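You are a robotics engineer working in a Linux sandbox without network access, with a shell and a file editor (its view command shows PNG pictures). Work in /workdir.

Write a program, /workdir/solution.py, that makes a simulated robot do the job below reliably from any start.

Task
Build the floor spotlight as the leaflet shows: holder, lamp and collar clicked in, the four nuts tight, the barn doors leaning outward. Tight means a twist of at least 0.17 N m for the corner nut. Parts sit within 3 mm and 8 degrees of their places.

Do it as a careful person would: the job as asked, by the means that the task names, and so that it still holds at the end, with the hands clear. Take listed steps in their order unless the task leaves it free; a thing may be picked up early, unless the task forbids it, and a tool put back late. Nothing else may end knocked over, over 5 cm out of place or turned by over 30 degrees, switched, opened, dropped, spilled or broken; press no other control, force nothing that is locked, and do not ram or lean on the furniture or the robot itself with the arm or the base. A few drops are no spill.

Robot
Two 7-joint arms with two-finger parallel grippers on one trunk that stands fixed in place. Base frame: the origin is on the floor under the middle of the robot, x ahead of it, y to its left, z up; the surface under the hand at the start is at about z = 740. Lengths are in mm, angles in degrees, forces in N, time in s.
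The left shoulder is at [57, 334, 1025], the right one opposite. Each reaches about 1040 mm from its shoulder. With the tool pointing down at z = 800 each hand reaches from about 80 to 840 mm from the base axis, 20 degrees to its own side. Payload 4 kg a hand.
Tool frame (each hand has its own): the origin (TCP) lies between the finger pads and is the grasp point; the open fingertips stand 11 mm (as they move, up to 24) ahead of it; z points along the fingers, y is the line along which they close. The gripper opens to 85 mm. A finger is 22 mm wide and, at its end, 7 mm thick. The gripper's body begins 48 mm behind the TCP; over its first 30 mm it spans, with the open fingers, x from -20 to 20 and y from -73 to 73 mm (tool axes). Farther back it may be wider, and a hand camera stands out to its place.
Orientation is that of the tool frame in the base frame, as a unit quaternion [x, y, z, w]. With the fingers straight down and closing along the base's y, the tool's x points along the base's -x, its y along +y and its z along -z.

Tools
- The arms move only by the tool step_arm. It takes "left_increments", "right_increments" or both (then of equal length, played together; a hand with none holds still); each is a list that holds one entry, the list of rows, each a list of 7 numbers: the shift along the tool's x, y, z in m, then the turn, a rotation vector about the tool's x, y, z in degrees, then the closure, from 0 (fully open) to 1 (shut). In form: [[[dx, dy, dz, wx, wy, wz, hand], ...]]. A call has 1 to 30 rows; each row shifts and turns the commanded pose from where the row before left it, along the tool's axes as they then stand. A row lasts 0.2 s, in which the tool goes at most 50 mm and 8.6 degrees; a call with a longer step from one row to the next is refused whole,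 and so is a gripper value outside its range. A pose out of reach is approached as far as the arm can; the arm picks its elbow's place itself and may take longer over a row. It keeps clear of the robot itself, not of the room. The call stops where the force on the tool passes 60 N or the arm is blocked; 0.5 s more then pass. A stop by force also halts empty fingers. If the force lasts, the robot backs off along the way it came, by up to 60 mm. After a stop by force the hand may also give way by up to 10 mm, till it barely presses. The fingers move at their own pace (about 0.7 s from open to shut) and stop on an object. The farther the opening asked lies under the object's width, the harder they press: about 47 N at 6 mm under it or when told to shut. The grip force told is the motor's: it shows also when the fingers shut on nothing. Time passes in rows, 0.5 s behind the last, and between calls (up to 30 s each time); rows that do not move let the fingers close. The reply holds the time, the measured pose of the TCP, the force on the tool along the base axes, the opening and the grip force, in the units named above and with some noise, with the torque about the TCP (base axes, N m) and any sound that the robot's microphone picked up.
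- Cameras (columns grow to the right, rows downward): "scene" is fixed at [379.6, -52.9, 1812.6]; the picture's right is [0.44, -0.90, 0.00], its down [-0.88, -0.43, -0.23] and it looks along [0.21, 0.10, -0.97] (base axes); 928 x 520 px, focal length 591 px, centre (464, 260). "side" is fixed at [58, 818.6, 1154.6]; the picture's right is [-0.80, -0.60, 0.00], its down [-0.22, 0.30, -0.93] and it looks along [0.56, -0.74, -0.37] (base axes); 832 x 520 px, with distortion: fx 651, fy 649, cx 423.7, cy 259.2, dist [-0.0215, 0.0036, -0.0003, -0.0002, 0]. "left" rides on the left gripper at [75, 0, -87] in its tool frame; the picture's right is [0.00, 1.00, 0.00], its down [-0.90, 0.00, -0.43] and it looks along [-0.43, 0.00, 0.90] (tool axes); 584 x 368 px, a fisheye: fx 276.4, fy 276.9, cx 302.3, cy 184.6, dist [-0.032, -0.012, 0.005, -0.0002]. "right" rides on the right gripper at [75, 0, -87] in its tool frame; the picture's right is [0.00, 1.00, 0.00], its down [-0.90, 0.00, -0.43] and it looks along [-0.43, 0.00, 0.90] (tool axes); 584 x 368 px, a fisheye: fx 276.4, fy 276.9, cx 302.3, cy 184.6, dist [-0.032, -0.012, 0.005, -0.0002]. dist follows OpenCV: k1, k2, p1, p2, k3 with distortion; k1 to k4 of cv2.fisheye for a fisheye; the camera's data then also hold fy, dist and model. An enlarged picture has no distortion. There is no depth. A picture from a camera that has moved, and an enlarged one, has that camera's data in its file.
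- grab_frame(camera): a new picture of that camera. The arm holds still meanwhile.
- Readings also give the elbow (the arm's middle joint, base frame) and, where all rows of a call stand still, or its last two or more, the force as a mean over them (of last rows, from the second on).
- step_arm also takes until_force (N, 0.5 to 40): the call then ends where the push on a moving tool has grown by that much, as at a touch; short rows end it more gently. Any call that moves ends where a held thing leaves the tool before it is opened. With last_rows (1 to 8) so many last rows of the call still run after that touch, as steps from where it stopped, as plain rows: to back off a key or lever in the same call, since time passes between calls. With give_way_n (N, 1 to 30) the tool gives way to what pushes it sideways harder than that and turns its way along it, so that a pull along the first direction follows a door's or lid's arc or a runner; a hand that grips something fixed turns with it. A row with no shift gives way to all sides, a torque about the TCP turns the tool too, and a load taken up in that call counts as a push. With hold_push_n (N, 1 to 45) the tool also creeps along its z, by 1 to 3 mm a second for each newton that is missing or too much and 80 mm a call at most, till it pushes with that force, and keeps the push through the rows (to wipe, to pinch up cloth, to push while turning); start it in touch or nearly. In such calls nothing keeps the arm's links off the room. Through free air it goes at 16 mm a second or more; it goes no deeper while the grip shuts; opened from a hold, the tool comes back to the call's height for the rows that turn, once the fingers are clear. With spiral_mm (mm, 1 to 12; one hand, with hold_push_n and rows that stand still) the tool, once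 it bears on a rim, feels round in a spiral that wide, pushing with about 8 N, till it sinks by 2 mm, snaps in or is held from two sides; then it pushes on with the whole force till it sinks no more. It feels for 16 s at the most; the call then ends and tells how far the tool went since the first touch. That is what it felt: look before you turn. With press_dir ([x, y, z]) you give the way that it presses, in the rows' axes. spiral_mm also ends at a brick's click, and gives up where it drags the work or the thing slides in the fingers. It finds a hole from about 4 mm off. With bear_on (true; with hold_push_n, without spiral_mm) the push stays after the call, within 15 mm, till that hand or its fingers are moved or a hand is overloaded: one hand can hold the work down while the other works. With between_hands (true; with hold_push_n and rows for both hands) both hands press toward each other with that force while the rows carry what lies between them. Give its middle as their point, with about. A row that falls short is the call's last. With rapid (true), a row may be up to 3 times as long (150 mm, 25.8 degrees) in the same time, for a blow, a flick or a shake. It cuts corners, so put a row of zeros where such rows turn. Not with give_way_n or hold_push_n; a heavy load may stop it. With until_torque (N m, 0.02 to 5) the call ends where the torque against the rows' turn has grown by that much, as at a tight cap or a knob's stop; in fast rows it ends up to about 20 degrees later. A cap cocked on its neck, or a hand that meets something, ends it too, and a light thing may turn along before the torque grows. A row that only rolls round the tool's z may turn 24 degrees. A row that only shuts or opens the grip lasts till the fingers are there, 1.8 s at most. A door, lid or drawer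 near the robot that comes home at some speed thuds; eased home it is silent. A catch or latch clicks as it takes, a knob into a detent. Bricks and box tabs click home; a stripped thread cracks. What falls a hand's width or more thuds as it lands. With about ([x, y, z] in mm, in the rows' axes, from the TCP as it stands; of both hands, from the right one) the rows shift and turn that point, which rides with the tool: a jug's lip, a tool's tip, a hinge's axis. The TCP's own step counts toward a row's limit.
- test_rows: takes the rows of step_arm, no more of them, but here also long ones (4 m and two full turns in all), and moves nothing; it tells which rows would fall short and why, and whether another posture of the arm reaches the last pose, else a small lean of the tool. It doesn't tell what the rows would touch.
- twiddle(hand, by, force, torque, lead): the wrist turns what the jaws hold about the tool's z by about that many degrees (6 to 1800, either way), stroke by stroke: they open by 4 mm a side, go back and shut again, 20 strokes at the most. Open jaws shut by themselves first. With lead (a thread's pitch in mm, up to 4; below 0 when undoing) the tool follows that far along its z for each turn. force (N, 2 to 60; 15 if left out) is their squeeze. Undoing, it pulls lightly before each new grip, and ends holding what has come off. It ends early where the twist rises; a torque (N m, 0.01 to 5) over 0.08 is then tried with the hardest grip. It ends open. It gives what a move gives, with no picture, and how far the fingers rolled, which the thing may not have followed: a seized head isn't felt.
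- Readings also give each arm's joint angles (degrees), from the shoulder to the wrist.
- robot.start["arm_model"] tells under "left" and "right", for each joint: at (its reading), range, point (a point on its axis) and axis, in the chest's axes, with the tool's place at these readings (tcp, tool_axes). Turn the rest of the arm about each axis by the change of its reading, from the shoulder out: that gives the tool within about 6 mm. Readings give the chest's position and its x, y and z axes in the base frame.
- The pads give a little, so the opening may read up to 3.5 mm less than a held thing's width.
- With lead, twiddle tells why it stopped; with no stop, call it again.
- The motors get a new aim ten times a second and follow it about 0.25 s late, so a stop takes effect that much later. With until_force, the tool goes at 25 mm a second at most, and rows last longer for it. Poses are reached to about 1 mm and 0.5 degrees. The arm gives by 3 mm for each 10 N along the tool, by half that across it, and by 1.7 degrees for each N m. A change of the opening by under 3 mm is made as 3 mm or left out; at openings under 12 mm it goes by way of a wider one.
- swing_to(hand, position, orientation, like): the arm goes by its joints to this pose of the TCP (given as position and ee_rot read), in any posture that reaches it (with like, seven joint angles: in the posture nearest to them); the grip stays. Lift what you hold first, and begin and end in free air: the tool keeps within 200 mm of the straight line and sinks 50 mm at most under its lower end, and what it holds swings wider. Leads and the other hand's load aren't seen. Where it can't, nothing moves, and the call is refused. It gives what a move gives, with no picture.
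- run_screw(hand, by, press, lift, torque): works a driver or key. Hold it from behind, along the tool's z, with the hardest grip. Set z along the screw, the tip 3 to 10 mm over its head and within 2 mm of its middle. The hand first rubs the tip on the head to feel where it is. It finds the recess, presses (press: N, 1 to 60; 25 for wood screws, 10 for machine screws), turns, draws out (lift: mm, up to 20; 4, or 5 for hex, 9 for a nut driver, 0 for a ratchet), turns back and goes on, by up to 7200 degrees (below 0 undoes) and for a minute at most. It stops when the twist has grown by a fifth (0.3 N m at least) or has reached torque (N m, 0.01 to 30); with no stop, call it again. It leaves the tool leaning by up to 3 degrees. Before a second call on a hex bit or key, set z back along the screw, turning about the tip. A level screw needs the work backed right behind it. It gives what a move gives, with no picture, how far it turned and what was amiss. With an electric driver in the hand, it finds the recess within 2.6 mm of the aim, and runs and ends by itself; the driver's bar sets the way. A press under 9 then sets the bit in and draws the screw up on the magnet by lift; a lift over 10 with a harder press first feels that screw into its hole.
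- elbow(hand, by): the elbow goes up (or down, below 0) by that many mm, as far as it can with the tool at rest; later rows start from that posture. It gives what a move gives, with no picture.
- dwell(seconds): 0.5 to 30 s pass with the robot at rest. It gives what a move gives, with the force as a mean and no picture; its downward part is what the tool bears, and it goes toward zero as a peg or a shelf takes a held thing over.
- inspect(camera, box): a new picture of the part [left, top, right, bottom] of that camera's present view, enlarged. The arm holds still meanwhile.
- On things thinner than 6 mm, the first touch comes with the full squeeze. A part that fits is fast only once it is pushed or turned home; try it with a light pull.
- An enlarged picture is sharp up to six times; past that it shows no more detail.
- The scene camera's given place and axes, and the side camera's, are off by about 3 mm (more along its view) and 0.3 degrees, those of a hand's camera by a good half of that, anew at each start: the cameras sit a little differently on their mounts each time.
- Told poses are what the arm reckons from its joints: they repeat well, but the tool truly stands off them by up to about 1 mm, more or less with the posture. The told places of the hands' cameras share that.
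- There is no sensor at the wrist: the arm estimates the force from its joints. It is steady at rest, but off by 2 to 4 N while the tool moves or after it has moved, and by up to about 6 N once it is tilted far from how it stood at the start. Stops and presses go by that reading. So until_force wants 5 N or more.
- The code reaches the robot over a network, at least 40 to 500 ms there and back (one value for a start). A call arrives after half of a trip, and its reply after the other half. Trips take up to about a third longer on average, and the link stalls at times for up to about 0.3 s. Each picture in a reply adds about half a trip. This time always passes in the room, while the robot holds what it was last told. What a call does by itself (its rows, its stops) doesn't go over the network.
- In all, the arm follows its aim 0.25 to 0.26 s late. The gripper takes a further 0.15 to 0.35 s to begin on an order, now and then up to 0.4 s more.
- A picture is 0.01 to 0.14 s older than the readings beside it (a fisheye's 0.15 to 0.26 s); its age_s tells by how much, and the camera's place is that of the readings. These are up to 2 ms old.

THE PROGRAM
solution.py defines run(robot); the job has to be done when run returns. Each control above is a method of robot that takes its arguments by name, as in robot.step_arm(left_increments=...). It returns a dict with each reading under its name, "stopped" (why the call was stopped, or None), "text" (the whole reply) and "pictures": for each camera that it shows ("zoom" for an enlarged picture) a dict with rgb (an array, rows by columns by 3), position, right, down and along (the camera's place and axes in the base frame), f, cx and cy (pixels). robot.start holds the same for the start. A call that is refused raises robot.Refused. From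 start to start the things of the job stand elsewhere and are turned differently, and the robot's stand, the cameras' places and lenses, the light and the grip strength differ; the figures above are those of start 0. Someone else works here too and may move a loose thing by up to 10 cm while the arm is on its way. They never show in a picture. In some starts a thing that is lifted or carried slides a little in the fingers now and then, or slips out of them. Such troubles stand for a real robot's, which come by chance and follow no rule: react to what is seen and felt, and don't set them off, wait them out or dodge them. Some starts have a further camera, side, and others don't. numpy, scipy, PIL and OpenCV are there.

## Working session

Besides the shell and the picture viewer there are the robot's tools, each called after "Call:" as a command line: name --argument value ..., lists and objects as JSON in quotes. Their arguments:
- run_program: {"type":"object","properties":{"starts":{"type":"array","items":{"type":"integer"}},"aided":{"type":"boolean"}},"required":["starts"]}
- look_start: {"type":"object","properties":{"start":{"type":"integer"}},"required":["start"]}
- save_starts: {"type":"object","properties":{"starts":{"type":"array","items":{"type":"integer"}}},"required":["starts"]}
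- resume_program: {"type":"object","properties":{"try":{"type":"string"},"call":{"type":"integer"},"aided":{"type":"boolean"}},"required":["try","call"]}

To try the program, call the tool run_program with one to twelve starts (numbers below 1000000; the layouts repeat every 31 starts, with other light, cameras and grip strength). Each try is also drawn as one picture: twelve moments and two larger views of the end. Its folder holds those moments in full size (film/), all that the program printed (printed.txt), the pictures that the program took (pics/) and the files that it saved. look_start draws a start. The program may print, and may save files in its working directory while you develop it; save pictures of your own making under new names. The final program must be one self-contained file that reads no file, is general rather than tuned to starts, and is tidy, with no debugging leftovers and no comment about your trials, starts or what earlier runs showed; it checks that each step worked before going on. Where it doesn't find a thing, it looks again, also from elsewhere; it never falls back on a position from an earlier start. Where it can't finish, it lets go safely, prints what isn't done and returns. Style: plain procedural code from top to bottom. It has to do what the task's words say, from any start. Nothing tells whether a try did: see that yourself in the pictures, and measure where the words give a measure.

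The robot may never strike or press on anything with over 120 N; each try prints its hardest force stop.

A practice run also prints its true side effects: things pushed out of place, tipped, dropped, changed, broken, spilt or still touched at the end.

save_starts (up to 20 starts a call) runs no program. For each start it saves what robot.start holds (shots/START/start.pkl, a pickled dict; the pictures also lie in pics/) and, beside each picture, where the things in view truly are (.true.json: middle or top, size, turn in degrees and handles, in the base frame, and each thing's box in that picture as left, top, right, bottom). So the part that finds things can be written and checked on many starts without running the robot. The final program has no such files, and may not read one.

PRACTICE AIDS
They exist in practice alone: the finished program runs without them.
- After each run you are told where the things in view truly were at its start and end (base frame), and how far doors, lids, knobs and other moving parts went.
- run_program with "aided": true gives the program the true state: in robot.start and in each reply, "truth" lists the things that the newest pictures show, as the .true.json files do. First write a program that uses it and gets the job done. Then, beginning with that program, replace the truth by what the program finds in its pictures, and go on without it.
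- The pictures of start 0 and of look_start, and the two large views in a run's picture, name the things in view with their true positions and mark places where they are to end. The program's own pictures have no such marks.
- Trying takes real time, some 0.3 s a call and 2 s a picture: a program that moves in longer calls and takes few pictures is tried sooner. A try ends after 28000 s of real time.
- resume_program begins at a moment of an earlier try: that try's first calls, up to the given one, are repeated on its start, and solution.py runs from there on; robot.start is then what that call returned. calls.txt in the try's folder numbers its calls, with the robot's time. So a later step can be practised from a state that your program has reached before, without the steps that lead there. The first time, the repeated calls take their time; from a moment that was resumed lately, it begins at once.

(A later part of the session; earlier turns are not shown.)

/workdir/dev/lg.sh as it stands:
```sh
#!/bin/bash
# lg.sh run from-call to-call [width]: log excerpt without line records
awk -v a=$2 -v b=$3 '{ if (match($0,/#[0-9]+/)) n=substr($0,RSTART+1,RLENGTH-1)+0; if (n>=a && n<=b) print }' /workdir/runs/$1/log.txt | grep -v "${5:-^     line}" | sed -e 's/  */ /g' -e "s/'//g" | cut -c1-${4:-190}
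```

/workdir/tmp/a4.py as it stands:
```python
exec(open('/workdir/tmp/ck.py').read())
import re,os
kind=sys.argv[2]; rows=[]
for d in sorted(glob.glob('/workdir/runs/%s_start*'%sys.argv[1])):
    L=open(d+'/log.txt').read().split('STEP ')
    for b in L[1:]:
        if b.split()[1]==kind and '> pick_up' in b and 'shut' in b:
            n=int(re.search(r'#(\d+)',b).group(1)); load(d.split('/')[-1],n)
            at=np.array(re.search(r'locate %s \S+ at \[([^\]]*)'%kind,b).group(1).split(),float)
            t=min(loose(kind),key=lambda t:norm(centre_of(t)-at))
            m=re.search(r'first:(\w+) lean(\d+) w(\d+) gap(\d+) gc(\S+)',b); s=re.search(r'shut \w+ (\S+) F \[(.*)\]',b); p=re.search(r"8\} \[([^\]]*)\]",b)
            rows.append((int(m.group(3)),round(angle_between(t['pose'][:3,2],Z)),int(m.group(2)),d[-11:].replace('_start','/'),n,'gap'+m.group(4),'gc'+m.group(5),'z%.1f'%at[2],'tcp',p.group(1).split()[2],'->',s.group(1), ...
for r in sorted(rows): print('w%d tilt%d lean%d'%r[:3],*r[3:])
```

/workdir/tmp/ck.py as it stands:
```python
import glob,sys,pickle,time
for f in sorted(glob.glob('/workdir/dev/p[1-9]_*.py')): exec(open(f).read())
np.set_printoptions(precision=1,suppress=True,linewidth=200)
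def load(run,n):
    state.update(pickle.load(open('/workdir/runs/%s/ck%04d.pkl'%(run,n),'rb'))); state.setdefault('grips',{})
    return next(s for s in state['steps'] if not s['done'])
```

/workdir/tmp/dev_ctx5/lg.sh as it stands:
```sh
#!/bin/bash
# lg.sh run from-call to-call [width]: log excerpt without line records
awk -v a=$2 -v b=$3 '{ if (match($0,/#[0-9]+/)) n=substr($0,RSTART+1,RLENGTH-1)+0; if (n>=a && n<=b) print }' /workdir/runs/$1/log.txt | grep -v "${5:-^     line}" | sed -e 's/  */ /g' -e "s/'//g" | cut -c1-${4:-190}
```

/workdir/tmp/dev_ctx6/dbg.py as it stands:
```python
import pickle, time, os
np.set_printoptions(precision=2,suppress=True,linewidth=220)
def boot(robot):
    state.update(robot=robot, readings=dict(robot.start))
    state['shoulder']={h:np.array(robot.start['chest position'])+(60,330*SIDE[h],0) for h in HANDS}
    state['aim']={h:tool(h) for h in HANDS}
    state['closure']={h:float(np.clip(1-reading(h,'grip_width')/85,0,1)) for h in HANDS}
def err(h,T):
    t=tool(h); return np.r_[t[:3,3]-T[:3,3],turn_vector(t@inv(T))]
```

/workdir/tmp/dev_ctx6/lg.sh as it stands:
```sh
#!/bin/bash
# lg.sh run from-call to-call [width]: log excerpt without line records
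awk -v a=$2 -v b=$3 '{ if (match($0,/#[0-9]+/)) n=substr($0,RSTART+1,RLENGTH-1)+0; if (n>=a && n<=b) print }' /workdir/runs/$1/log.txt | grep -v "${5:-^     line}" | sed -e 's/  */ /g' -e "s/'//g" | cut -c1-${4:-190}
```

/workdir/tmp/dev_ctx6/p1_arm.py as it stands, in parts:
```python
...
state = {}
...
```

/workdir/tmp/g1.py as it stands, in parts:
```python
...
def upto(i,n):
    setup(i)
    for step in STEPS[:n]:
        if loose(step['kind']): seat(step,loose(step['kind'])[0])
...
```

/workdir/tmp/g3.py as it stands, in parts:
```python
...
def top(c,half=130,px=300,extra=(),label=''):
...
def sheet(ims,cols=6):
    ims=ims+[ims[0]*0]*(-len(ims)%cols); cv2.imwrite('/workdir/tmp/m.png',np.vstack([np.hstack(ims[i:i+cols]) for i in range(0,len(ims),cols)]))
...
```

```bash
cd /workdir && export OMP_NUM_THREADS=1 OPENBLAS_NUM_THREADS=1; sed -i "s#^for d in sorted(glob.glob('/workdir/runs/%s_start\*'%sys.argv\[1\])):#for d in sorted(x for r in sys.argv[1].split(',') for x in glob.glob('/workdir/runs/%s_start*'%r)):#" tmp/a4.py; python3 tmp/a4.py 025,026,027,030 leaf;  python3 tmp/a4.py 025,026,027,030 lamp
```

```text
w3 tilt0 lean38 030/17 1280 gap12 gc0.5 z772.2 tcp 803.7 -> 2.4 2.4 
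w3 tilt1 lean24 /025/9 323 gap20 gc0.5 z901.5 tcp 931.2 -> 0.0 -0.4 FAIL
w3 tilt2 lean23 /025/2 354 gap12 gc0.5 z900.5 tcp 931.2 -> 2.4 3.5 
w3 tilt2 lean24 025/24 264 gap25 gc0.5 z904.1 tcp 934.1 -> 2.4 2.8 
w3 tilt3 lean60 /025/2 440 gap21 gc0.6 z900.6 tcp 935.4 -> 2.4 4.3 
w3 tilt4 lean28 /025/9 291 gap25 gc0.5 z904.4 tcp 933.1 -> 2.4 0.4 
w3 tilt4 lean65 025/24 183 gap14 gc0.5 z897.7 tcp 923.7 -> 2.4 4.5 
w9 tilt115 lean29 /030/3 1190 gap7 gc10.8 z743.7 tcp 769.9 -> 0.0 0.1 FAIL
w9 tilt115 lean29 /030/3 1211 gap7 gc12.8 z743.5 tcp 770.0 -> 0.0 0.0 FAIL
w30 tilt73 lean1 /025/2 308 gap1 gc1.5 z741.3 tcp 765.7 -> 30.0 0.7 
w30 tilt75 lean2 030/24 1237 gap25 gc1.2 z741.5 tcp 763.8 -> 30.0 5.8 
w30 tilt76 lean10 /030/1 1262 gap22 gc1.2 z741.4 tcp 764.6 -> 30.0 1.3 
w30 tilt96 lean10 030/27 1243 gap19 gc1.9 z751.4 tcp 769.1 -> 0.0 1.4 FAIL
w30 tilt96 lean15 030/27 1264 gap20 gc1.8 z751.0 tcp 768.9 -> 30.1 0.4 
w30 tilt97 lean10 030/27 1222 gap17 gc1.4 z751.6 tcp 769.4 -> 0.0 0.8 FAIL
w30 tilt108 lean6 /030/5 1014 gap25 gc1.2 z746.5 tcp 766.5 -> 29.9 2.2 
w30 tilt112 lean9 /025/2 254 gap5 gc1.2 z748.2 tcp 771.0 -> 29.6 1.1 
w30 tilt112 lean16 030/17 1005 gap12 gc1.3 z746.4 tcp 766.6 -> 30.0 -0.3 
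w30 tilt114 lean0 /030/1 1067 gap16 gc1.2 z743.9 tcp 762.9 -> 30.0 2.4 
w30 tilt114 lean0 030/16 1165 gap11 gc1.2 z744.6 tcp 763.1 -> 29.9 1.2 
w30 tilt114 lean8 /025/2 204 gap10 gc1.1 z744.1 tcp 764.2 -> 30.0 1.2 
w30 tilt114 lean8 /025/9 146 gap25 gc1.1 z744.3 tcp 764.3 -> 30.1 2.5 
w30 tilt114 lean8 /026/9 152 gap25 gc1.1 z744.3 tcp 764.5 -> 30.1 0.5 
w30 tilt114 lean8 /030/0 978 gap15 gc1.1 z744.1 tcp 764.4 -> 30.0 2.8 
w30 tilt114 lean8 /030/0 1145 gap8 gc1.3 z744.2 tcp 768.4 -> 30.0 0.0 
w30 tilt114 lean8 030/16 1093 gap25 gc1.1 z744.2 tcp 764.4 -> 29.9 3.5 
w30 tilt114 lean8 030/17 1062 gap24 gc1.1 z743.5 tcp 764.3 -> 30.0 3.6 
w30 tilt114 lean8 030/27 1050 gap25 gc1.1 z743.6 tcp 764.7 -> 30.1 2.1 
w30 tilt114 lean8 030/27 1107 gap25 gc1.1 z743.5 tcp 764.7 -> 30.1 0.9 
w30 tilt114 lean8 030/27 1165 gap2 gc1.3 z743.4 tcp 766.7 -> 30.1 1.4 
w30 tilt114 lean17 /025/9 195 gap10 gc1.5 z743.6 tcp 765.2 -> 30.1 3.3 
w30 tilt114 lean17 030/24 994 gap25 gc1.3 z743.6 tcp 764.7 -> 30.0 2.8 
w30 tilt114 lean20 /025/2 387 gap3 gc1.2 z744.1 tcp 765.0 -> 30.0 3.5 
w30 tilt114 lean20 025/24 136 gap25 gc1.1 z743.8 tcp 765.4 -> 30.0 -0.4 
w30 tilt114 lean48 025/24 215 gap1 gc1.2 z744.5 tcp 763.9 -> 30.0 1.3 
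w30 tilt114 lean48 030/24 1048 gap2 gc1.2 z744.9 tcp 763.9 -> 30.0 3.8 
w30 tilt115 lean1 /030/3 975 gap25 gc1.2 z743.7 tcp 763.3 -> 30.0 0.1 
w30 tilt115 lean7 /030/3 1120 gap8 gc1.1 z743.8 tcp 764.9 -> 30.0 0.2 
w30 tilt115 lean7 025/19 219 gap25 gc1.1 z744.0 tcp 764.7 -> 30.1 3.2 
w30 tilt115 lean8 /030/0 1036 gap25 gc1.1 z743.8 tcp 764.7 -> 30.0 -0.1 
w30 tilt115 lean8 /030/0 1091 gap16 gc1.1 z744.1 tcp 764.0 -> 30.0 0.7 
w30 tilt115 lean8 /030/1 1010 gap25 gc1.1 z744.4 tcp 764.1 -> 30.4 4.7 
w30 tilt115 lean8 /030/3 1048 gap25 gc1.1 z743.8 tcp 765.0 -> 30.0 1.5 
w30 tilt115 lean8 /030/5 1078 gap25 gc1.3 z742.4 tcp 765.8 -> 29.9 3.9 
w30 tilt115 lean8 026/19 172 gap25 gc1.1 z743.8 tcp 764.2 -> 30.1 0.4 
w31 tilt114 lean0 030/17 1142 gap25 gc5.3 z743.7 tcp 762.7 -> 31.6 2.3 
w31 tilt115 lean35 /030/1 1191 gap25 gc3.7 z744.5 tcp 765.0 -> 31.2 0.3 
w32 tilt115 lean22 /030/3 1274 gap4 gc6.3 z744.1 tcp 766.4 -> 30.8 3.1 
w59 tilt110 lean7 025/19 175 gap14 gc0.4 z746.5 tcp 764.0 -> 4.8 2.6 FAIL
w59 tilt114 lean0 025/19 199 gap10 gc0.4 z743.9 tcp 759.1 -> 34.4 19.9 FAIL
w59 tilt115 lean0 025/19 155 gap10 gc0.4 z743.6 tcp 757.8 -> 11.2 10.5 FAIL
w67 tilt114 lean35 /030/1 1170 gap25 gc7.0 z744.0 tcp 759.7 -> 0.0 7.3 FAIL
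w67 tilt115 lean35 /030/1 1149 gap25 gc7.0 z744.2 tcp 759.2 -> 0.0 8.3 FAIL
w68 tilt46 lean10 /026/9 217 gap3 gc3.9 z756.5 tcp 782.8 -> 67.9 -2.3 
w68 tilt114 lean20 /030/1 1128 gap25 gc8.1 z744.5 tcp 758.8 -> 0.0 9.9 FAIL
w68 tilt114 lean20 /030/3 1232 gap9 gc7.6 z743.7 tcp 758.8 -> 0.0 21.5 FAIL
w68 tilt114 lean20 030/17 1120 gap25 gc8.1 z743.8 tcp 759.4 -> 0.0 11.1 FAIL
w70 tilt115 lean20 /030/3 1253 gap10 gc8.1 z744.1 tcp 758.4 -> 0.0 1.0 FAIL
w13 tilt90 lean0 /030/0 103 gap16 gc1.0 z747.2 tcp 765.9 -> 12.8 -1.4 
w13 tilt90 lean7 030/13 165 gap17 gc1.0 z746.2 tcp 765.5 -> 12.7 -1.8 
w13 tilt90 lean8 /030/5 120 gap25 gc0.9 z746.6 tcp 764.6 -> 12.8 1.7 
w13 tilt90 lean17 030/21 128 gap25 gc0.9 z747.6 tcp 767.3 -> 13.0 2.1 
w13 tilt90 lean20 /025/7 164 gap6 gc1.2 z747.9 tcp 768.5 -> 12.8 0.7 
w13 tilt91 lean17 025/16 136 gap25 gc0.9 z747.8 tcp 767.1 -> 12.9 0.4 
w15 tilt90 lean4 030/27 149 gap25 gc0.4 z746.5 tcp 766.8 -> 14.7 0.7 
w15 tilt90 lean6 030/13 190 gap23 gc0.4 z746.9 tcp 768.3 -> 14.9 0.6 
w15 tilt90 lean6 030/27 174 gap25 gc0.4 z746.8 tcp 767.6 -> 14.7 1.8 
w15 tilt90 lean8 025/16 103 gap6 gc0.5 z747.7 tcp 769.4 -> 14.3 -1.7 
w15 tilt90 lean8 030/16 101 gap5 gc0.5 z747.6 tcp 769.9 -> 15.0 -0.9 
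w15 tilt90 lean8 030/27 124 gap18 gc0.4 z746.8 tcp 765.1 -> 14.7 -0.2 
w15 tilt90 lean10 030/16 127 gap25 gc0.4 z747.7 tcp 767.5 -> 15.0 -0.6 
w15 tilt90 lean20 030/13 112 gap14 gc0.5 z746.8 tcp 765.3 -> 14.9 0.3 
w15 tilt90 lean60 /025/3 145 gap25 gc0.9 z747.8 tcp 764.0 -> 14.8 0.4 
w15 tilt90 lean60 /030/1 131 gap3 gc0.9 z747.5 tcp 762.3 -> 14.8 1.8 
w15 tilt90 lean60 030/13 215 gap9 gc0.9 z747.4 tcp 764.3 -> 14.3 0.1 
w15 tilt90 lean60 030/16 163 gap13 gc0.9 z748.1 tcp 763.5 -> 15.0 -2.8 
w15 tilt90 lean60 030/24 101 gap10 gc0.9 z746.9 tcp 761.5 -> 14.8 -0.5 
w15 tilt90 lean60 030/27 199 gap25 gc0.9 z747.3 tcp 762.8 -> 14.7 -1.4 
w15 tilt110 lean5 /025/3 120 gap2 gc4.1 z751.9 tcp 776.3 -> 14.8 0.7 
w15 tilt110 lean21 /030/3 125 gap6 gc3.4 z751.9 tcp 765.8 -> 14.4 0.0 
w16 tilt90 lean58 /025/7 122 gap15 gc2.2 z747.1 tcp 761.6 -> 0.0 0.0 FAIL
w16 tilt90 lean58 /027/7 135 gap15 gc2.2 z747.1 tcp 761.6 -> 14.8 0.9 
w16 tilt90 lean58 /027/8 155 gap22 gc2.3 z748.3 tcp 763.6 -> 14.8 0.9 
w16 tilt90 lean58 030/13 137 gap10 gc2.2 z747.6 tcp 762.3 -> 0.0 -0.7 FAIL
w16 tilt90 lean58 030/17 146 gap8 gc2.3 z747.2 tcp 761.6 -> 14.8 4.1 
w16 tilt91 lean59 /030/3 150 gap25 gc2.3 z747.6 tcp 761.9 -> 15.2 -0.9 
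w16 tilt91 lean59 030/19 172 gap25 gc2.2 z747.1 tcp 762.3 -> 14.7 -0.3 
w19 tilt107 lean5 /025/3 96 gap7 gc4.3 z751.4 tcp 765.5 -> 14.8 0.8 
w19 tilt108 lean4 /030/3 100 gap7 gc4.3 z751.5 tcp 764.8 -> 14.8 -0.3 
w43 tilt90 lean0 030/17 121 gap11 gc1.1 z747.1 tcp 764.0 -> 42.8 0.8 
w43 tilt90 lean5 /027/8 123 gap1 gc1.2 z753.3 tcp 773.7 -> 42.9 0.7 
w44 tilt90 lean35 030/19 147 gap25 gc1.3 z747.2 tcp 763.9 -> 43.5 1.1 
w44 tilt91 lean7 /030/8 131 gap1 gc3.4 z753.3 tcp 776.3 -> 0.0 2.1 FAIL
```

```bash
cd /workdir && for c in "030_start1 933 960" "030_start17 827 860" "030_start27 883 910" "027_start8 132 150"; do set -- $c; echo == $1; dev/lg.sh $1 $2 $3 170 | grep "STEP\|left the\|locate\|truth\|plan\|!!" | awk '!(/^STEP/ && last==$2) {print} /^STEP/{last=$2}' | head -16; done; grep -h "side effect\|Side\|dropped\|pushed" runs/030_start{0,1,3,17,27}/*.txt | head; ls runs/030_start1 | grep -v "ck\|jpg"
```

```text
== 030_start1
STEP 15 filter #934
 plan 0.0 last:right lean0 w4 gap7 gc0.7 0.0s
 #935 t1525 step_arm {} [552.2 -173.4 966.8] F [1.1 -1.0 0.3] w 0.0 heard: thud | stopped in row 12 (right hand): the held thing left the tool; the commanded pose is now 
 !! put_home the arm was stopped on its way
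 !! recover the filter is not where it was
 plan 2.0 first:right lean10 w4 gap21 gc0.7 last:right lean0 w4 gap7 gc0.7 0.2s
 locate filter 0.76 at [565.0 -247.9 755.5] moved [-0.3 -0.2 -1.6] [0.0 1.1 0.1] o0949_198.jpg 0.1s
 truth off [1.0 1.9 0.5] tilt 9 mine 8 yaw 164.0 mine 164
 plan -1.0 first:right lean8 w4 gap21 gc0.7 last:right lean0 w4 gap7 gc0.7 0.3s
 locate filter 0.85 at [564.9 -247.7 755.2] moved [-0.1 0.2 -0.3] [-0.0 -0.3 -0.0] o0953_199.jpg 0.0s
 truth off [1.1 1.7 0.8] tilt 9 mine 9 yaw 164.0 mine 164
 locate filter 0.81 at [564.7 -248.3 795.8] moved [-0.4 -0.7 0.3] [0.2 -0.1 -0.1] o0959_200.jpg 0.1s
 truth off [1.3 1.3 0.2] tilt 9 mine 9 yaw 164.0 mine 164
 plan 0.0 last:right lean0 w4 gap6 gc0.7 0.0s
 locate filter 0.88 at [541.0 -57.4 911.3] moved [0.3 -0.1 0.3] [0.4 -0.0 0.0] o0962_201.jpg 0.1s
 truth off [-0.0 1.4 0.7] tilt 0 mine 0 yaw -114.0 mine -114
== 030_start17
STEP 13 lens #828
 plan 0.0 last:left lean0 w54 gap5 gc0.8 0.0s
 #829 t1413 step_arm {} [574.7 16.2 930.4] F [0.9 -0.8 2.0] w 26.8 heard: thud | stopped in row 11 (left hand): the held thing left the tool; the commanded pose is now th
 !! put_home the arm was stopped on its way
 !! recover the lens is not where it was
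 plan 2.4 first:left lean0 w54 gap25 gc0.8 last:left lean0 w54 gap5 gc0.8 0.7s
 locate lens 0.86 at [556.0 -25.3 749.5] moved [-0.3 -0.8 -0.4] [0.1 -0.0 -0.2] o0843_173.jpg 0.0s
 truth off [-0.0 -0.7 -0.5] tilt 0 mine 0 yaw -40.0 mine -0
 plan -0.6 first:left lean0 w54 gap25 gc0.8 last:left lean0 w54 gap5 gc0.8 0.7s
 locate lens 0.81 at [556.2 -25.6 749.1] moved [0.2 -0.2 -0.4] [-0.0 -0.1 0.2] o0847_174.jpg 0.1s
 truth off [-0.2 -0.4 -0.1] tilt 0 mine 0 yaw -40.0 mine 75
 locate lens 0.72 at [556.1 -26.0 788.4] moved [0.2 0.4 -0.4] [0.2 -0.1 0.1] o0853_175.jpg 0.1s
 truth off [-0.1 -0.0 0.6] tilt 0 mine 0 yaw -40.0 mine 75
 plan 0.0 last:left lean0 w54 gap5 gc0.8 0.0s
 locate lens 0.79 at [629.7 181.6 899.7] moved [0.1 0.4 -0.2] [0.3 -0.2 0.2] o0857_176.jpg 0.1s
 truth off [0.3 -0.6 0.3] tilt 0 mine 0 yaw 107.0 mine -138
== 030_start27
STEP 13 lens #884
 plan 0.0 last:right lean8 w54 gap5 gc0.9 0.0s
 #885 t1688 step_arm {} [555.6 142.9 979.6] F [-0.5 0.2 -0.1] w 0.0 heard: thud | stopped in row 12 (right hand): the held thing left the tool; the commanded pose is now 
 !! put_home the arm was stopped on its way
 !! recover the lens is not where it was
 plan 2.4 first:left lean0 w54 gap25 gc0.8 last:left lean0 w54 gap5 gc0.8 0.7s
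 locate lens 0.86 at [473.3 16.9 748.9] moved [0.6 -0.1 -0.4] [0.1 -0.0 -0.8] o0909_177.jpg 0.0s
 truth off [-0.3 1.1 0.1] tilt 0 mine 0 yaw -65.0 mine -2
 plan -0.6 first:left lean0 w54 gap25 gc0.8 last:left lean0 w54 gap5 gc0.8 0.7s
 locate lens 0.85 at [473.0 16.8 749.0] moved [-0.3 -0.1 0.2] [-0.1 -0.1 0.4] o0913_178.jpg 0.0s
 truth off [-0.0 1.2 -0.0] tilt 0 mine 0 yaw -65.0 mine 73
== 027_start8
STEP 2 lamp #133
 plan 5.7 first:left lean180 w43 gap0 gc1.2 down:left lean1 w43 gap25 gc1.2 1.6s
 #134 t213 step_arm {} [719.8 546.8 890.7] F [2.2 -0.2 1.6] w 0.0 heard: thud | stopped in row 12 (left hand): the held thing left the tool; the commanded pose is now the
 !! set_down the arm was stopped on its way
 !! recover the lamp is not where it was
calls.txt
film
film.png
log.txt
pics
printed.txt
solution.py
```

```bash
cd /workdir && export OMP_NUM_THREADS=1 OPENBLAS_NUM_THREADS=1; cat tmp/g1.py; cat tmp/g1.out | cut -c1-260; cat > tmp/a5.py <<'E'
import sys; sys.argv=['x']
exec(open('/workdir/tmp/g3.py').read())
ims=[]
for i in range(31):
    upto(i,0); im=top(np.array([560,150,740.]),750,250,label=str(i))
    for s in state['meeting spots']+list(state['shoulder'].values()): cv2.circle(im,(int(125-(s[1]-150)/6),int(125-(s[0]-560)/6)),2,(0,0,255),-1)
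    ims.append(im)
sheet(ims,7)
E
python3 tmp/a5.py
```

```text
import glob,sys
for f in sorted(glob.glob('/workdir/dev/p[1-9]_*.py'))+['/workdir/dev/dbg.py']: exec(open(f).read())
state['grips']={}; state['shoulder']={h:np.array([60,330*SIDE[h],1024.8]) for h in HANDS}; state['hold']=None
def setup(i):
    _,state['things'],_,state['table']=pickle.load(open(f'/workdir/tmp/s{i}.pkl','rb'))
    state['meeting spots']=[np.array([x,y,980.]) for x in (430,520) for y in (-80,80)]
    state['chassis']=of_kind('chassis')[0]; state['chassis']['seat']=np.eye(4); state['things'].append({'kind':'studs','pose':state['chassis']['pose'],'seat':np.eye(4)})
def desc(r):
    f=r['first']; t=angle_between((f['pose']@f['grip']['frame'])[:3,2],-Z)
    return '%s%s%.0f/w%.0f/g%.0f/c%.0f'%(f['hand'][0],'D' if 'last' in r else 'R' if 'down' in r else 'H',t,f['grip']['width'],f['gap'],r['cost'])
def why(step,t):
    k=step['kind']
    if not ways_to_seat(step,grips_of(k),[t]): return 'NOSEAT'
    return 'NONE' if ways_to_hold(k,[t['pose']@l for l in likes(k)],grips_of(k),[t],40) else 'NOPICK'
def seat(step,t): t.update(pose=seat_of(step),seat=step['seat'])
def upto(i,n):
    setup(i)
    for step in STEPS[:n]:
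        if loose(step['kind']): seat(step,loose(step['kind'])[0])
def cached_grips():
    key=hash(open('/workdir/dev/p5_plan.py').read().split('def likes')[0]) if 0 else open('/workdir/dev/p5_plan.py').read().split('def likes')[0]
    try:
        k,g=pickle.load(open('/workdir/tmp/grips.pkl','rb')); assert k==key; state['grips']=g
    except Exception:
        t0=time.time()
        for k in PINCHES: grips_of(k)
        print({k:len(v) for k,v in state['grips'].items()},time.time()-t0); pickle.dump((key,state['grips']),open('/workdir/tmp/grips.pkl','wb'))
cached_grips()
if __name__=='__main__':
  for i in map(int,sys.argv[1:]):
    setup(i); out=[]; t0=time.time()
    for step in STEPS:
        k=step['kind']
        if not loose(k): continue
        r,t=plan_for(step)
        if t is None:
            t=loose(k)[0]; out.append(k[:4]+':'+why(step,t)+str(centre_of(t).round().astype(int))+'t%.0f'%angle_between(t['pose'][:3,2],Z))
        elif 'last' not in r or r['cost']>4.5: out.append(k[:4]+':'+desc(r))
        seat(step,t)
    print(i,' '.join(out),int(time.time()-t0),flush=True)
0 lamp:lH0/w13/g16/c8 ring:lR30/w56/g7/c6 leaf:lH8/w30/g25/c8 leaf:lH8/w30/g15/c8 leaf:rH8/w30/g6/c9 leaf:lH8/w30/g16/c8 23
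1 lamp:rD60/w15/g2/c8 ring:lR30/w56/g22/c6 leaf:lH8/w30/g25/c8 leaf:lH0/w30/g16/c8 leaf:lH20/w30/g18/c10 leaf:lH20/w68/g25/c16 33
2 lamp:lH17/w13/g25/c8 leaf:lH8/w30/g10/c8 leaf:lH0/w30/g4/c8 leaf:lH7/w30/g2/c9 leaf:lH20/w30/g3/c11 87
3 lamp:lR4/w19/g3/c13 leaf:lH8/w30/g25/c15 leaf:lH0/w30/g25/c15 leaf:lH8/w30/g12/c8 leaf:lH20/w30/g2/c10 32
4 lamp:lH8/w13/g8/c9 leaf:lH8/w30/g25/c8 leaf:lH0/w30/g25/c8 leaf:rH8/w30/g4/c9 leaf:lH0/w59/g3/c20 25
5 hold:lR30/w24/g25/c6 lamp:lH8/w13/g25/c8 ring:lR60/w56/g25/c8 leaf:rH8/w30/g25/c10 leaf:lH0/w30/g25/c9 leaf:lH1/w61/g7/c11 leaf:lH28/w68/g3/c19 22
6 lamp:lR0/w15/g25/c8 leaf:lH8/w30/g24/c8 leaf:lH20/w30/g4/c9 leaf:lH20/w30/g7/c10 leaf:lH20/w30/g25/c12 23
7 lamp:lD58/w16/g15/c7 leaf:lH8/w30/g25/c8 leaf:lH8/w30/g24/c9 leaf:lH0/w30/g25/c8 leaf:lH18/w30/g25/c8 30
8 lamp:lR25/w43/g3/c11 leaf:lH8/w30/g17/c8 leaf:rH0/w30/g9/c9 leaf:lH8/w30/g10/c9 leaf:lH8/w30/g25/c8 25
9 lamp:lR8/w15/g8/c9 leaf:lH8/w30/g25/c8 leaf:lH20/w30/g15/c9 leaf:lD25/w68/g2/c11 leaf:lD44/w68/g2/c13 47
10 lamp:lR15/w43/g20/c9 leaf:lH8/w30/g25/c8 leaf:rH0/w30/g22/c9 leaf:lH20/w30/g25/c10 leaf:lH35/w67/g8/c15 47
11 lamp:lH0/w13/g13/c8 leaf:lH8/w30/g25/c8 leaf:lH0/w30/g23/c9 leaf:lH8/w30/g25/c8 leaf:lH0/w59/g23/c20 49
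12 lamp:rR0/w15/g18/c9 filt:rR8/w58/g25/c5 leaf:lH8/w30/g25/c8 leaf:lH0/w30/g21/c9 leaf:rH4/w30/g24/c9 leaf:lH25/w30/g2/c10 30
13 lamp:lR0/w15/g15/c9 leaf:lH8/w30/g25/c8 leaf:lH8/w30/g25/c8 leaf:lH0/w30/g24/c10 leaf:lH20/w31/g25/c18 42
14 lamp:lR7/w43/g11/c10 leaf:lH8/w30/g22/c8 leaf:lH8/w30/g4/c8 leaf:lH10/w30/g5/c9 leaf:lH20/w30/g25/c11 33
15 lamp:lR35/w40/g3/c12 leaf:lH8/w30/g24/c8 leaf:lH0/w30/g25/c8 leaf:rH8/w30/g25/c9 leaf:lH0/w30/g25/c8 27
16 lamp:lR17/w15/g6/c9 ring:rH37/w56/g25/c9 leaf:lH8/w30/g25/c15 leaf:lH2/w30/g25/c15 leaf:lH0/w30/g12/c9 leaf:lH35/w64/g2/c26 28
17 lamp:lR0/w43/g12/c9 leaf:rH7/w30/g15/c9 leaf:lH8/w30/g25/c8 leaf:lH20/w30/g25/c10 23
18 hold:lR30/w24/g16/c6 lamp:lH17/w13/g11/c8 ring:lR45/w56/g25/c7 leaf:lH8/w30/g25/c8 leaf:lH8/w30/g25/c8 leaf:lH0/w30/g9/c9 leaf:rH20/w30/g5/c11 27
19 hold:lR30/w24/g8/c6 lamp:lR35/w44/g25/c10 leaf:lH8/w30/g25/c8 leaf:lH8/w30/g21/c8 leaf:rH8/w30/g15/c12 leaf:lH20/w31/g3/c12 26
20 lamp:rD58/w16/g14/c8 leaf:lH8/w30/g25/c8 leaf:lH8/w30/g14/c8 leaf:rH11/w30/g8/c9 leaf:lH8/w61/g3/c11 24
21 hold:lR30/w24/g25/c6 lamp:lH17/w13/g25/c8 leaf:lH8/w30/g25/c8 leaf:lH8/w30/g20/c11 leaf:rH8/w30/g5/c9 leaf:lD46/w68/g1/c22 28
22 lamp:rH8/w13/g25/c8 filt:rD8/w4/g1/c5 leaf:lH8/w30/g25/c8 leaf:lH17/w30/g5/c10 leaf:rH35/w31/g1/c17 leaf:rH25/w75/g2/c18 32
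23 refl:lD17/w56/g23/c6 lamp:lR5/w43/g8/c9 leaf:lH0/w30/g25/c8 leaf:rH8/w30/g25/c8 leaf:lH35/w30/g25/c9 leaf:lH21/w61/g14/c12 24
24 lamp:lD60/w15/g10/c6 leaf:lH48/w30/g2/c10 leaf:lH20/w30/g25/c10 leaf:lH0/w62/g6/c19 leaf:lH58/w59/g25/c19 27
25 lamp:lR35/w15/g8/c11 leaf:lH8/w30/g25/c8 leaf:lH16/w30/g24/c8 leaf:lH48/w30/g6/c10 leaf:rH20/w30/g25/c11 29
26 lamp:lH8/w13/g25/c8 leaf:lH8/w30/g25/c8 leaf:rH13/w30/g10/c8 leaf:lH7/w30/g14/c9 leaf:lD58/w68/g25/c20 25
27 lamp:lH17/w13/g18/c9 leaf:lH8/w30/g25/c8 leaf:lH8/w30/g25/c8 leaf:lH20/w30/g3/c16 leaf:lH9/w30/g13/c12 26
28 lamp:lR2/w43/g12/c9 leaf:lH8/w30/g25/c8 leaf:lH8/w30/g25/c8 leaf:lH8/w30/g25/c9 leaf:lH8/w30/g23/c8 24
29 lamp:rD60/w15/g7/c6 leaf:lH8/w30/g19/c8 leaf:lH8/w30/g25/c9 leaf:lH8/w30/g9/c8 leaf:lH35/w30/g25/c9 24
30 lamp:lD58/w16/g25/c7 leaf:rH0/w30/g13/c8 leaf:lH0/w30/g25/c8 leaf:lH0/w30/g5/c9 leaf:lH20/w30/g25/c12 30
```

View /workdir/tmp/m.png

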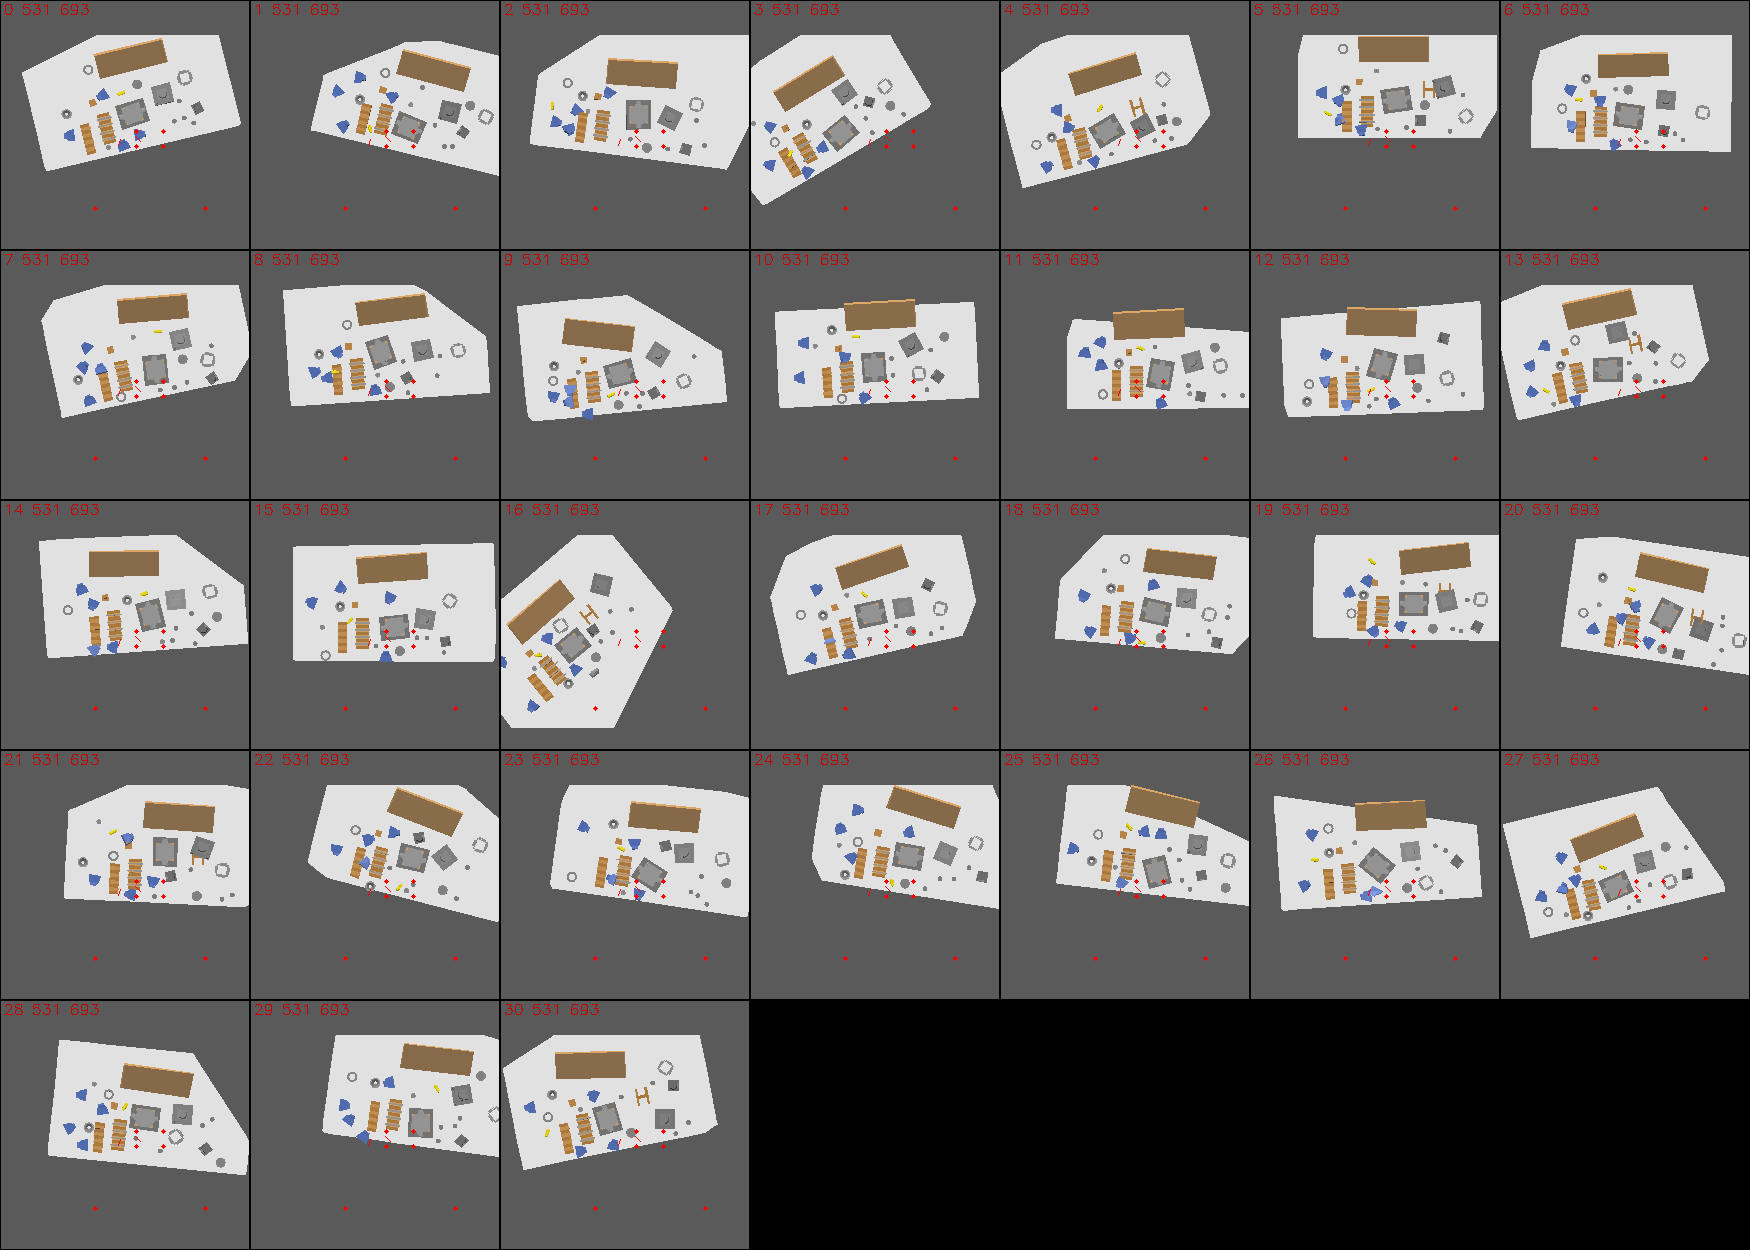

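```bash
cd /workdir && grep -h -m1 -B6 "REFUSED" runs/030_start5/log.txt | cut -c1-600; for s in 21 24 27; do awk '$4=="swing_to"{print FILENAME, $1, $2-prev} {prev=$2}' runs/030_start$s/calls.txt; done; grep -h -B2 "swing_to" runs/030_start2[147]/log.txt | cut -c1-130; grep -l test_rows runs/*/calls.txt | head -3; grep -rh "joints allow" runs/0*/printed.txt | head -3 | cut -c1-400
```

```text
   shut right 2.4 F [0.6 -2.0 0.3]
     line left err [0.3 0.5 0.5] [0.0 -0.0 0.0]
   travel left [197.0 706.0 960.0] ways 1 lack 0 err [-0.2 0.0 -0.2] [-0.0 0.3 0.0] q3 41 5s
STEP 17 leaf #1104
  plan 0.0 last:right lean38 w3 gap16 gc0.5  0.0s
  > put_home #1104 t2140 real3346
  !! REFUSED swing_to it found no way there; nothing moved
runs/030_start21/calls.txt 905 11.1
runs/030_start24/calls.txt 268 12.8
runs/030_start24/calls.txt 671 11.8
runs/030_start24/calls.txt 1085 14.2
runs/030_start24/calls.txt 1134 14.6
runs/030_start24/calls.txt 1184 13.3
runs/030_start27/calls.txt 316 13.8
  plan 2.5 first:left lean17 w4 gap21 gc0.8 last:left lean17 w4 gap6 gc0.8  0.3s
   travel right [197.0 -706.0 960.0] ways 1 lack 0 err [-0.7 1.0 0.4] [-0.3 -0.1 -0.2] q3 -16 6s
   #905 t1574 swing_to {'hand': 'left', 'position': [514.1040109221017, -104.28699830800433, 875.8962109315547], 'like': [50.76456
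--
STEP 6 plain panel #265
  plan 1.8 first:left lean8 w3 gap25 gc0.7 last:left lean8 w3 gap14 gc0.7  1.3s
   #268 t462 swing_to {'hand': 'right', 'position': [197.0, -706.0, 960.0], 'like': [-69.97654950994725, 17.651837627561065, 0.0, 
--
     line right err [-0.3 -0.9 0.6] [0.1 -0.1 -0.0]
   travel right [197.0 -706.0 960.0] ways 1 lack 0 err [-0.3 -0.9 0.6] [0.1 -0.1 -0.0] q3 5 7s
   #671 t1206 swing_to {'hand': 'left', 'position': [628.8279683825932, 11.668062340893165, 922.6951165950784], 'like': [29.243633
--
        truth off [-0.8 1.5 0.6] tilt 0 mine 0 yaw 81.0 mine -99
   locate collar 0.23 at [671.5 -47.5 875.1] moved [1.7 -0.9 0.3] [0.0 0.0 1.0] o1082_225.jpg 0.1s
   #1085 t1983 swing_to {'hand': 'left', 'position': [675.6936593917574, 234.03960710859118, 971.5250179781304], 'like': [-18.7169
--
        truth off [-1.3 1.8 0.4] tilt 0 mine 0 yaw 81.0 mine -99
   locate collar 0.22 at [671.8 -47.6 875.3] moved [1.5 -0.7 0.3] [0.0 0.0 0.4] o1131_230.jpg 0.1s
   #1134 t2075 swing_to {'hand': 'left', 'position': [677.1574190575009, 233.04645858875483, 970.846061600621], 'like': [-18.59286
--
        truth off [-1.0 1.8 0.3] tilt 0 mine 0 yaw 81.0 mine -99
   locate collar 0.24 at [672.4 -47.5 875.4] moved [2.3 -0.7 0.4] [0.0 0.0 -0.4] o1181_235.jpg 0.1s
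   #1184 t2166 swing_to {'hand': 'left', 'position': [677.3802676734759, 233.08522691101558, 971.1441377408203], 'like': [-18.5898
--
STEP 5 louvred panel #313
  plan 2.1 first:left lean8 w3 gap15 gc0.7 last:left lean8 w3 gap14 gc0.7  0.4s
   #316 t574 swing_to {'hand': 'right', 'position': [197.0, -706.0, 960.0], 'like': [-69.96184021897481, 17.617773964251164, 0.0, 
runs/005_start0/calls.txt
runs/014_start0/calls.txt
left joints allow a turn about the tool's z of: [60.0, -350.0]
dict_keys(['stopped', 'text', 'time', 'left_position', 'left_ee_rot', 'left_ft_force', 'left_torque', 'left_grip_width', 'left_finger_force', 'left_joint angles', 'left_elbow', 'right_position', 'right_ee_rot', 'right_ft_force', 'right_torque', 'right_grip_width', 'right_finger_force', 'right_joint angles', 'right_elbow', "left joints allow a turn about the tool's z of", 'chest position', 'chest a
right joints allow a turn about the tool's z of: [270.0, -180.0]
```

```bash
cd /workdir && grep -n "test_rows" -A3 runs/005_start0/solution.py runs/014_start0/solution.py | cut -c1-260 | head -20; grep -ih "short\|row" runs/005_start0/printed.txt runs/014_start0/printed.txt | cut -c1-700 | head
```

```text
runs/005_start0/solution.py:64:    print(robot.test_rows(left_increments=[[[-0.5,0,0,0,0,0,0]]]))
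runs/005_start0/solution.py:65:    print(robot.test_rows(left_increments=[[[-0.1,0,0,0,0,0,0]]]))
runs/005_start0/solution.py-66-    C=np.array([624,108,820.])
runs/005_start0/solution.py-67-    for yaw,off in ((18,0),(18,35),(108,35),(-72,35),(63,45)):
runs/005_start0/solution.py-68-        p,R=look_pose(C,260,yaw,off)
--
runs/014_start0/solution.py:209:    r=call('test_rows',right_increments=[[[0,0,0.005,0,0,0,.73]]*8]); print(r['text'][:1500])
runs/014_start0/solution.py-210-    for k in range(7):
runs/014_start0/solution.py-211-        r=call('step_arm',right_increments=[[[0,0,0.002,0,0,0,.73]]*2]); print(carry(inv(T),tool('right')[:3,3]),reading('right','joint angles'),r['text'][r['text'].find('turn about'):][:300])
{'stopped': None, 'text': 'left hand would fall short: row 1 (row 1: joint 4, 6 at its end (1 is at the shoulder); short by 300.0 mm and 0.0 degrees; no clear posture reaches the last pose from here)', 'left hand would fall short': 'row 1 (row 1: joint 4, 6 at its end (1 is at the shoulder); short by 300.0 mm and 0.0 degrees; no clear posture reaches the last pose from here)', 'pictures': {}}
{'stopped': None, 'text': 'every row is in reach', 'every row is in reach': '', 'pictures': {}}
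every row is in reach
```

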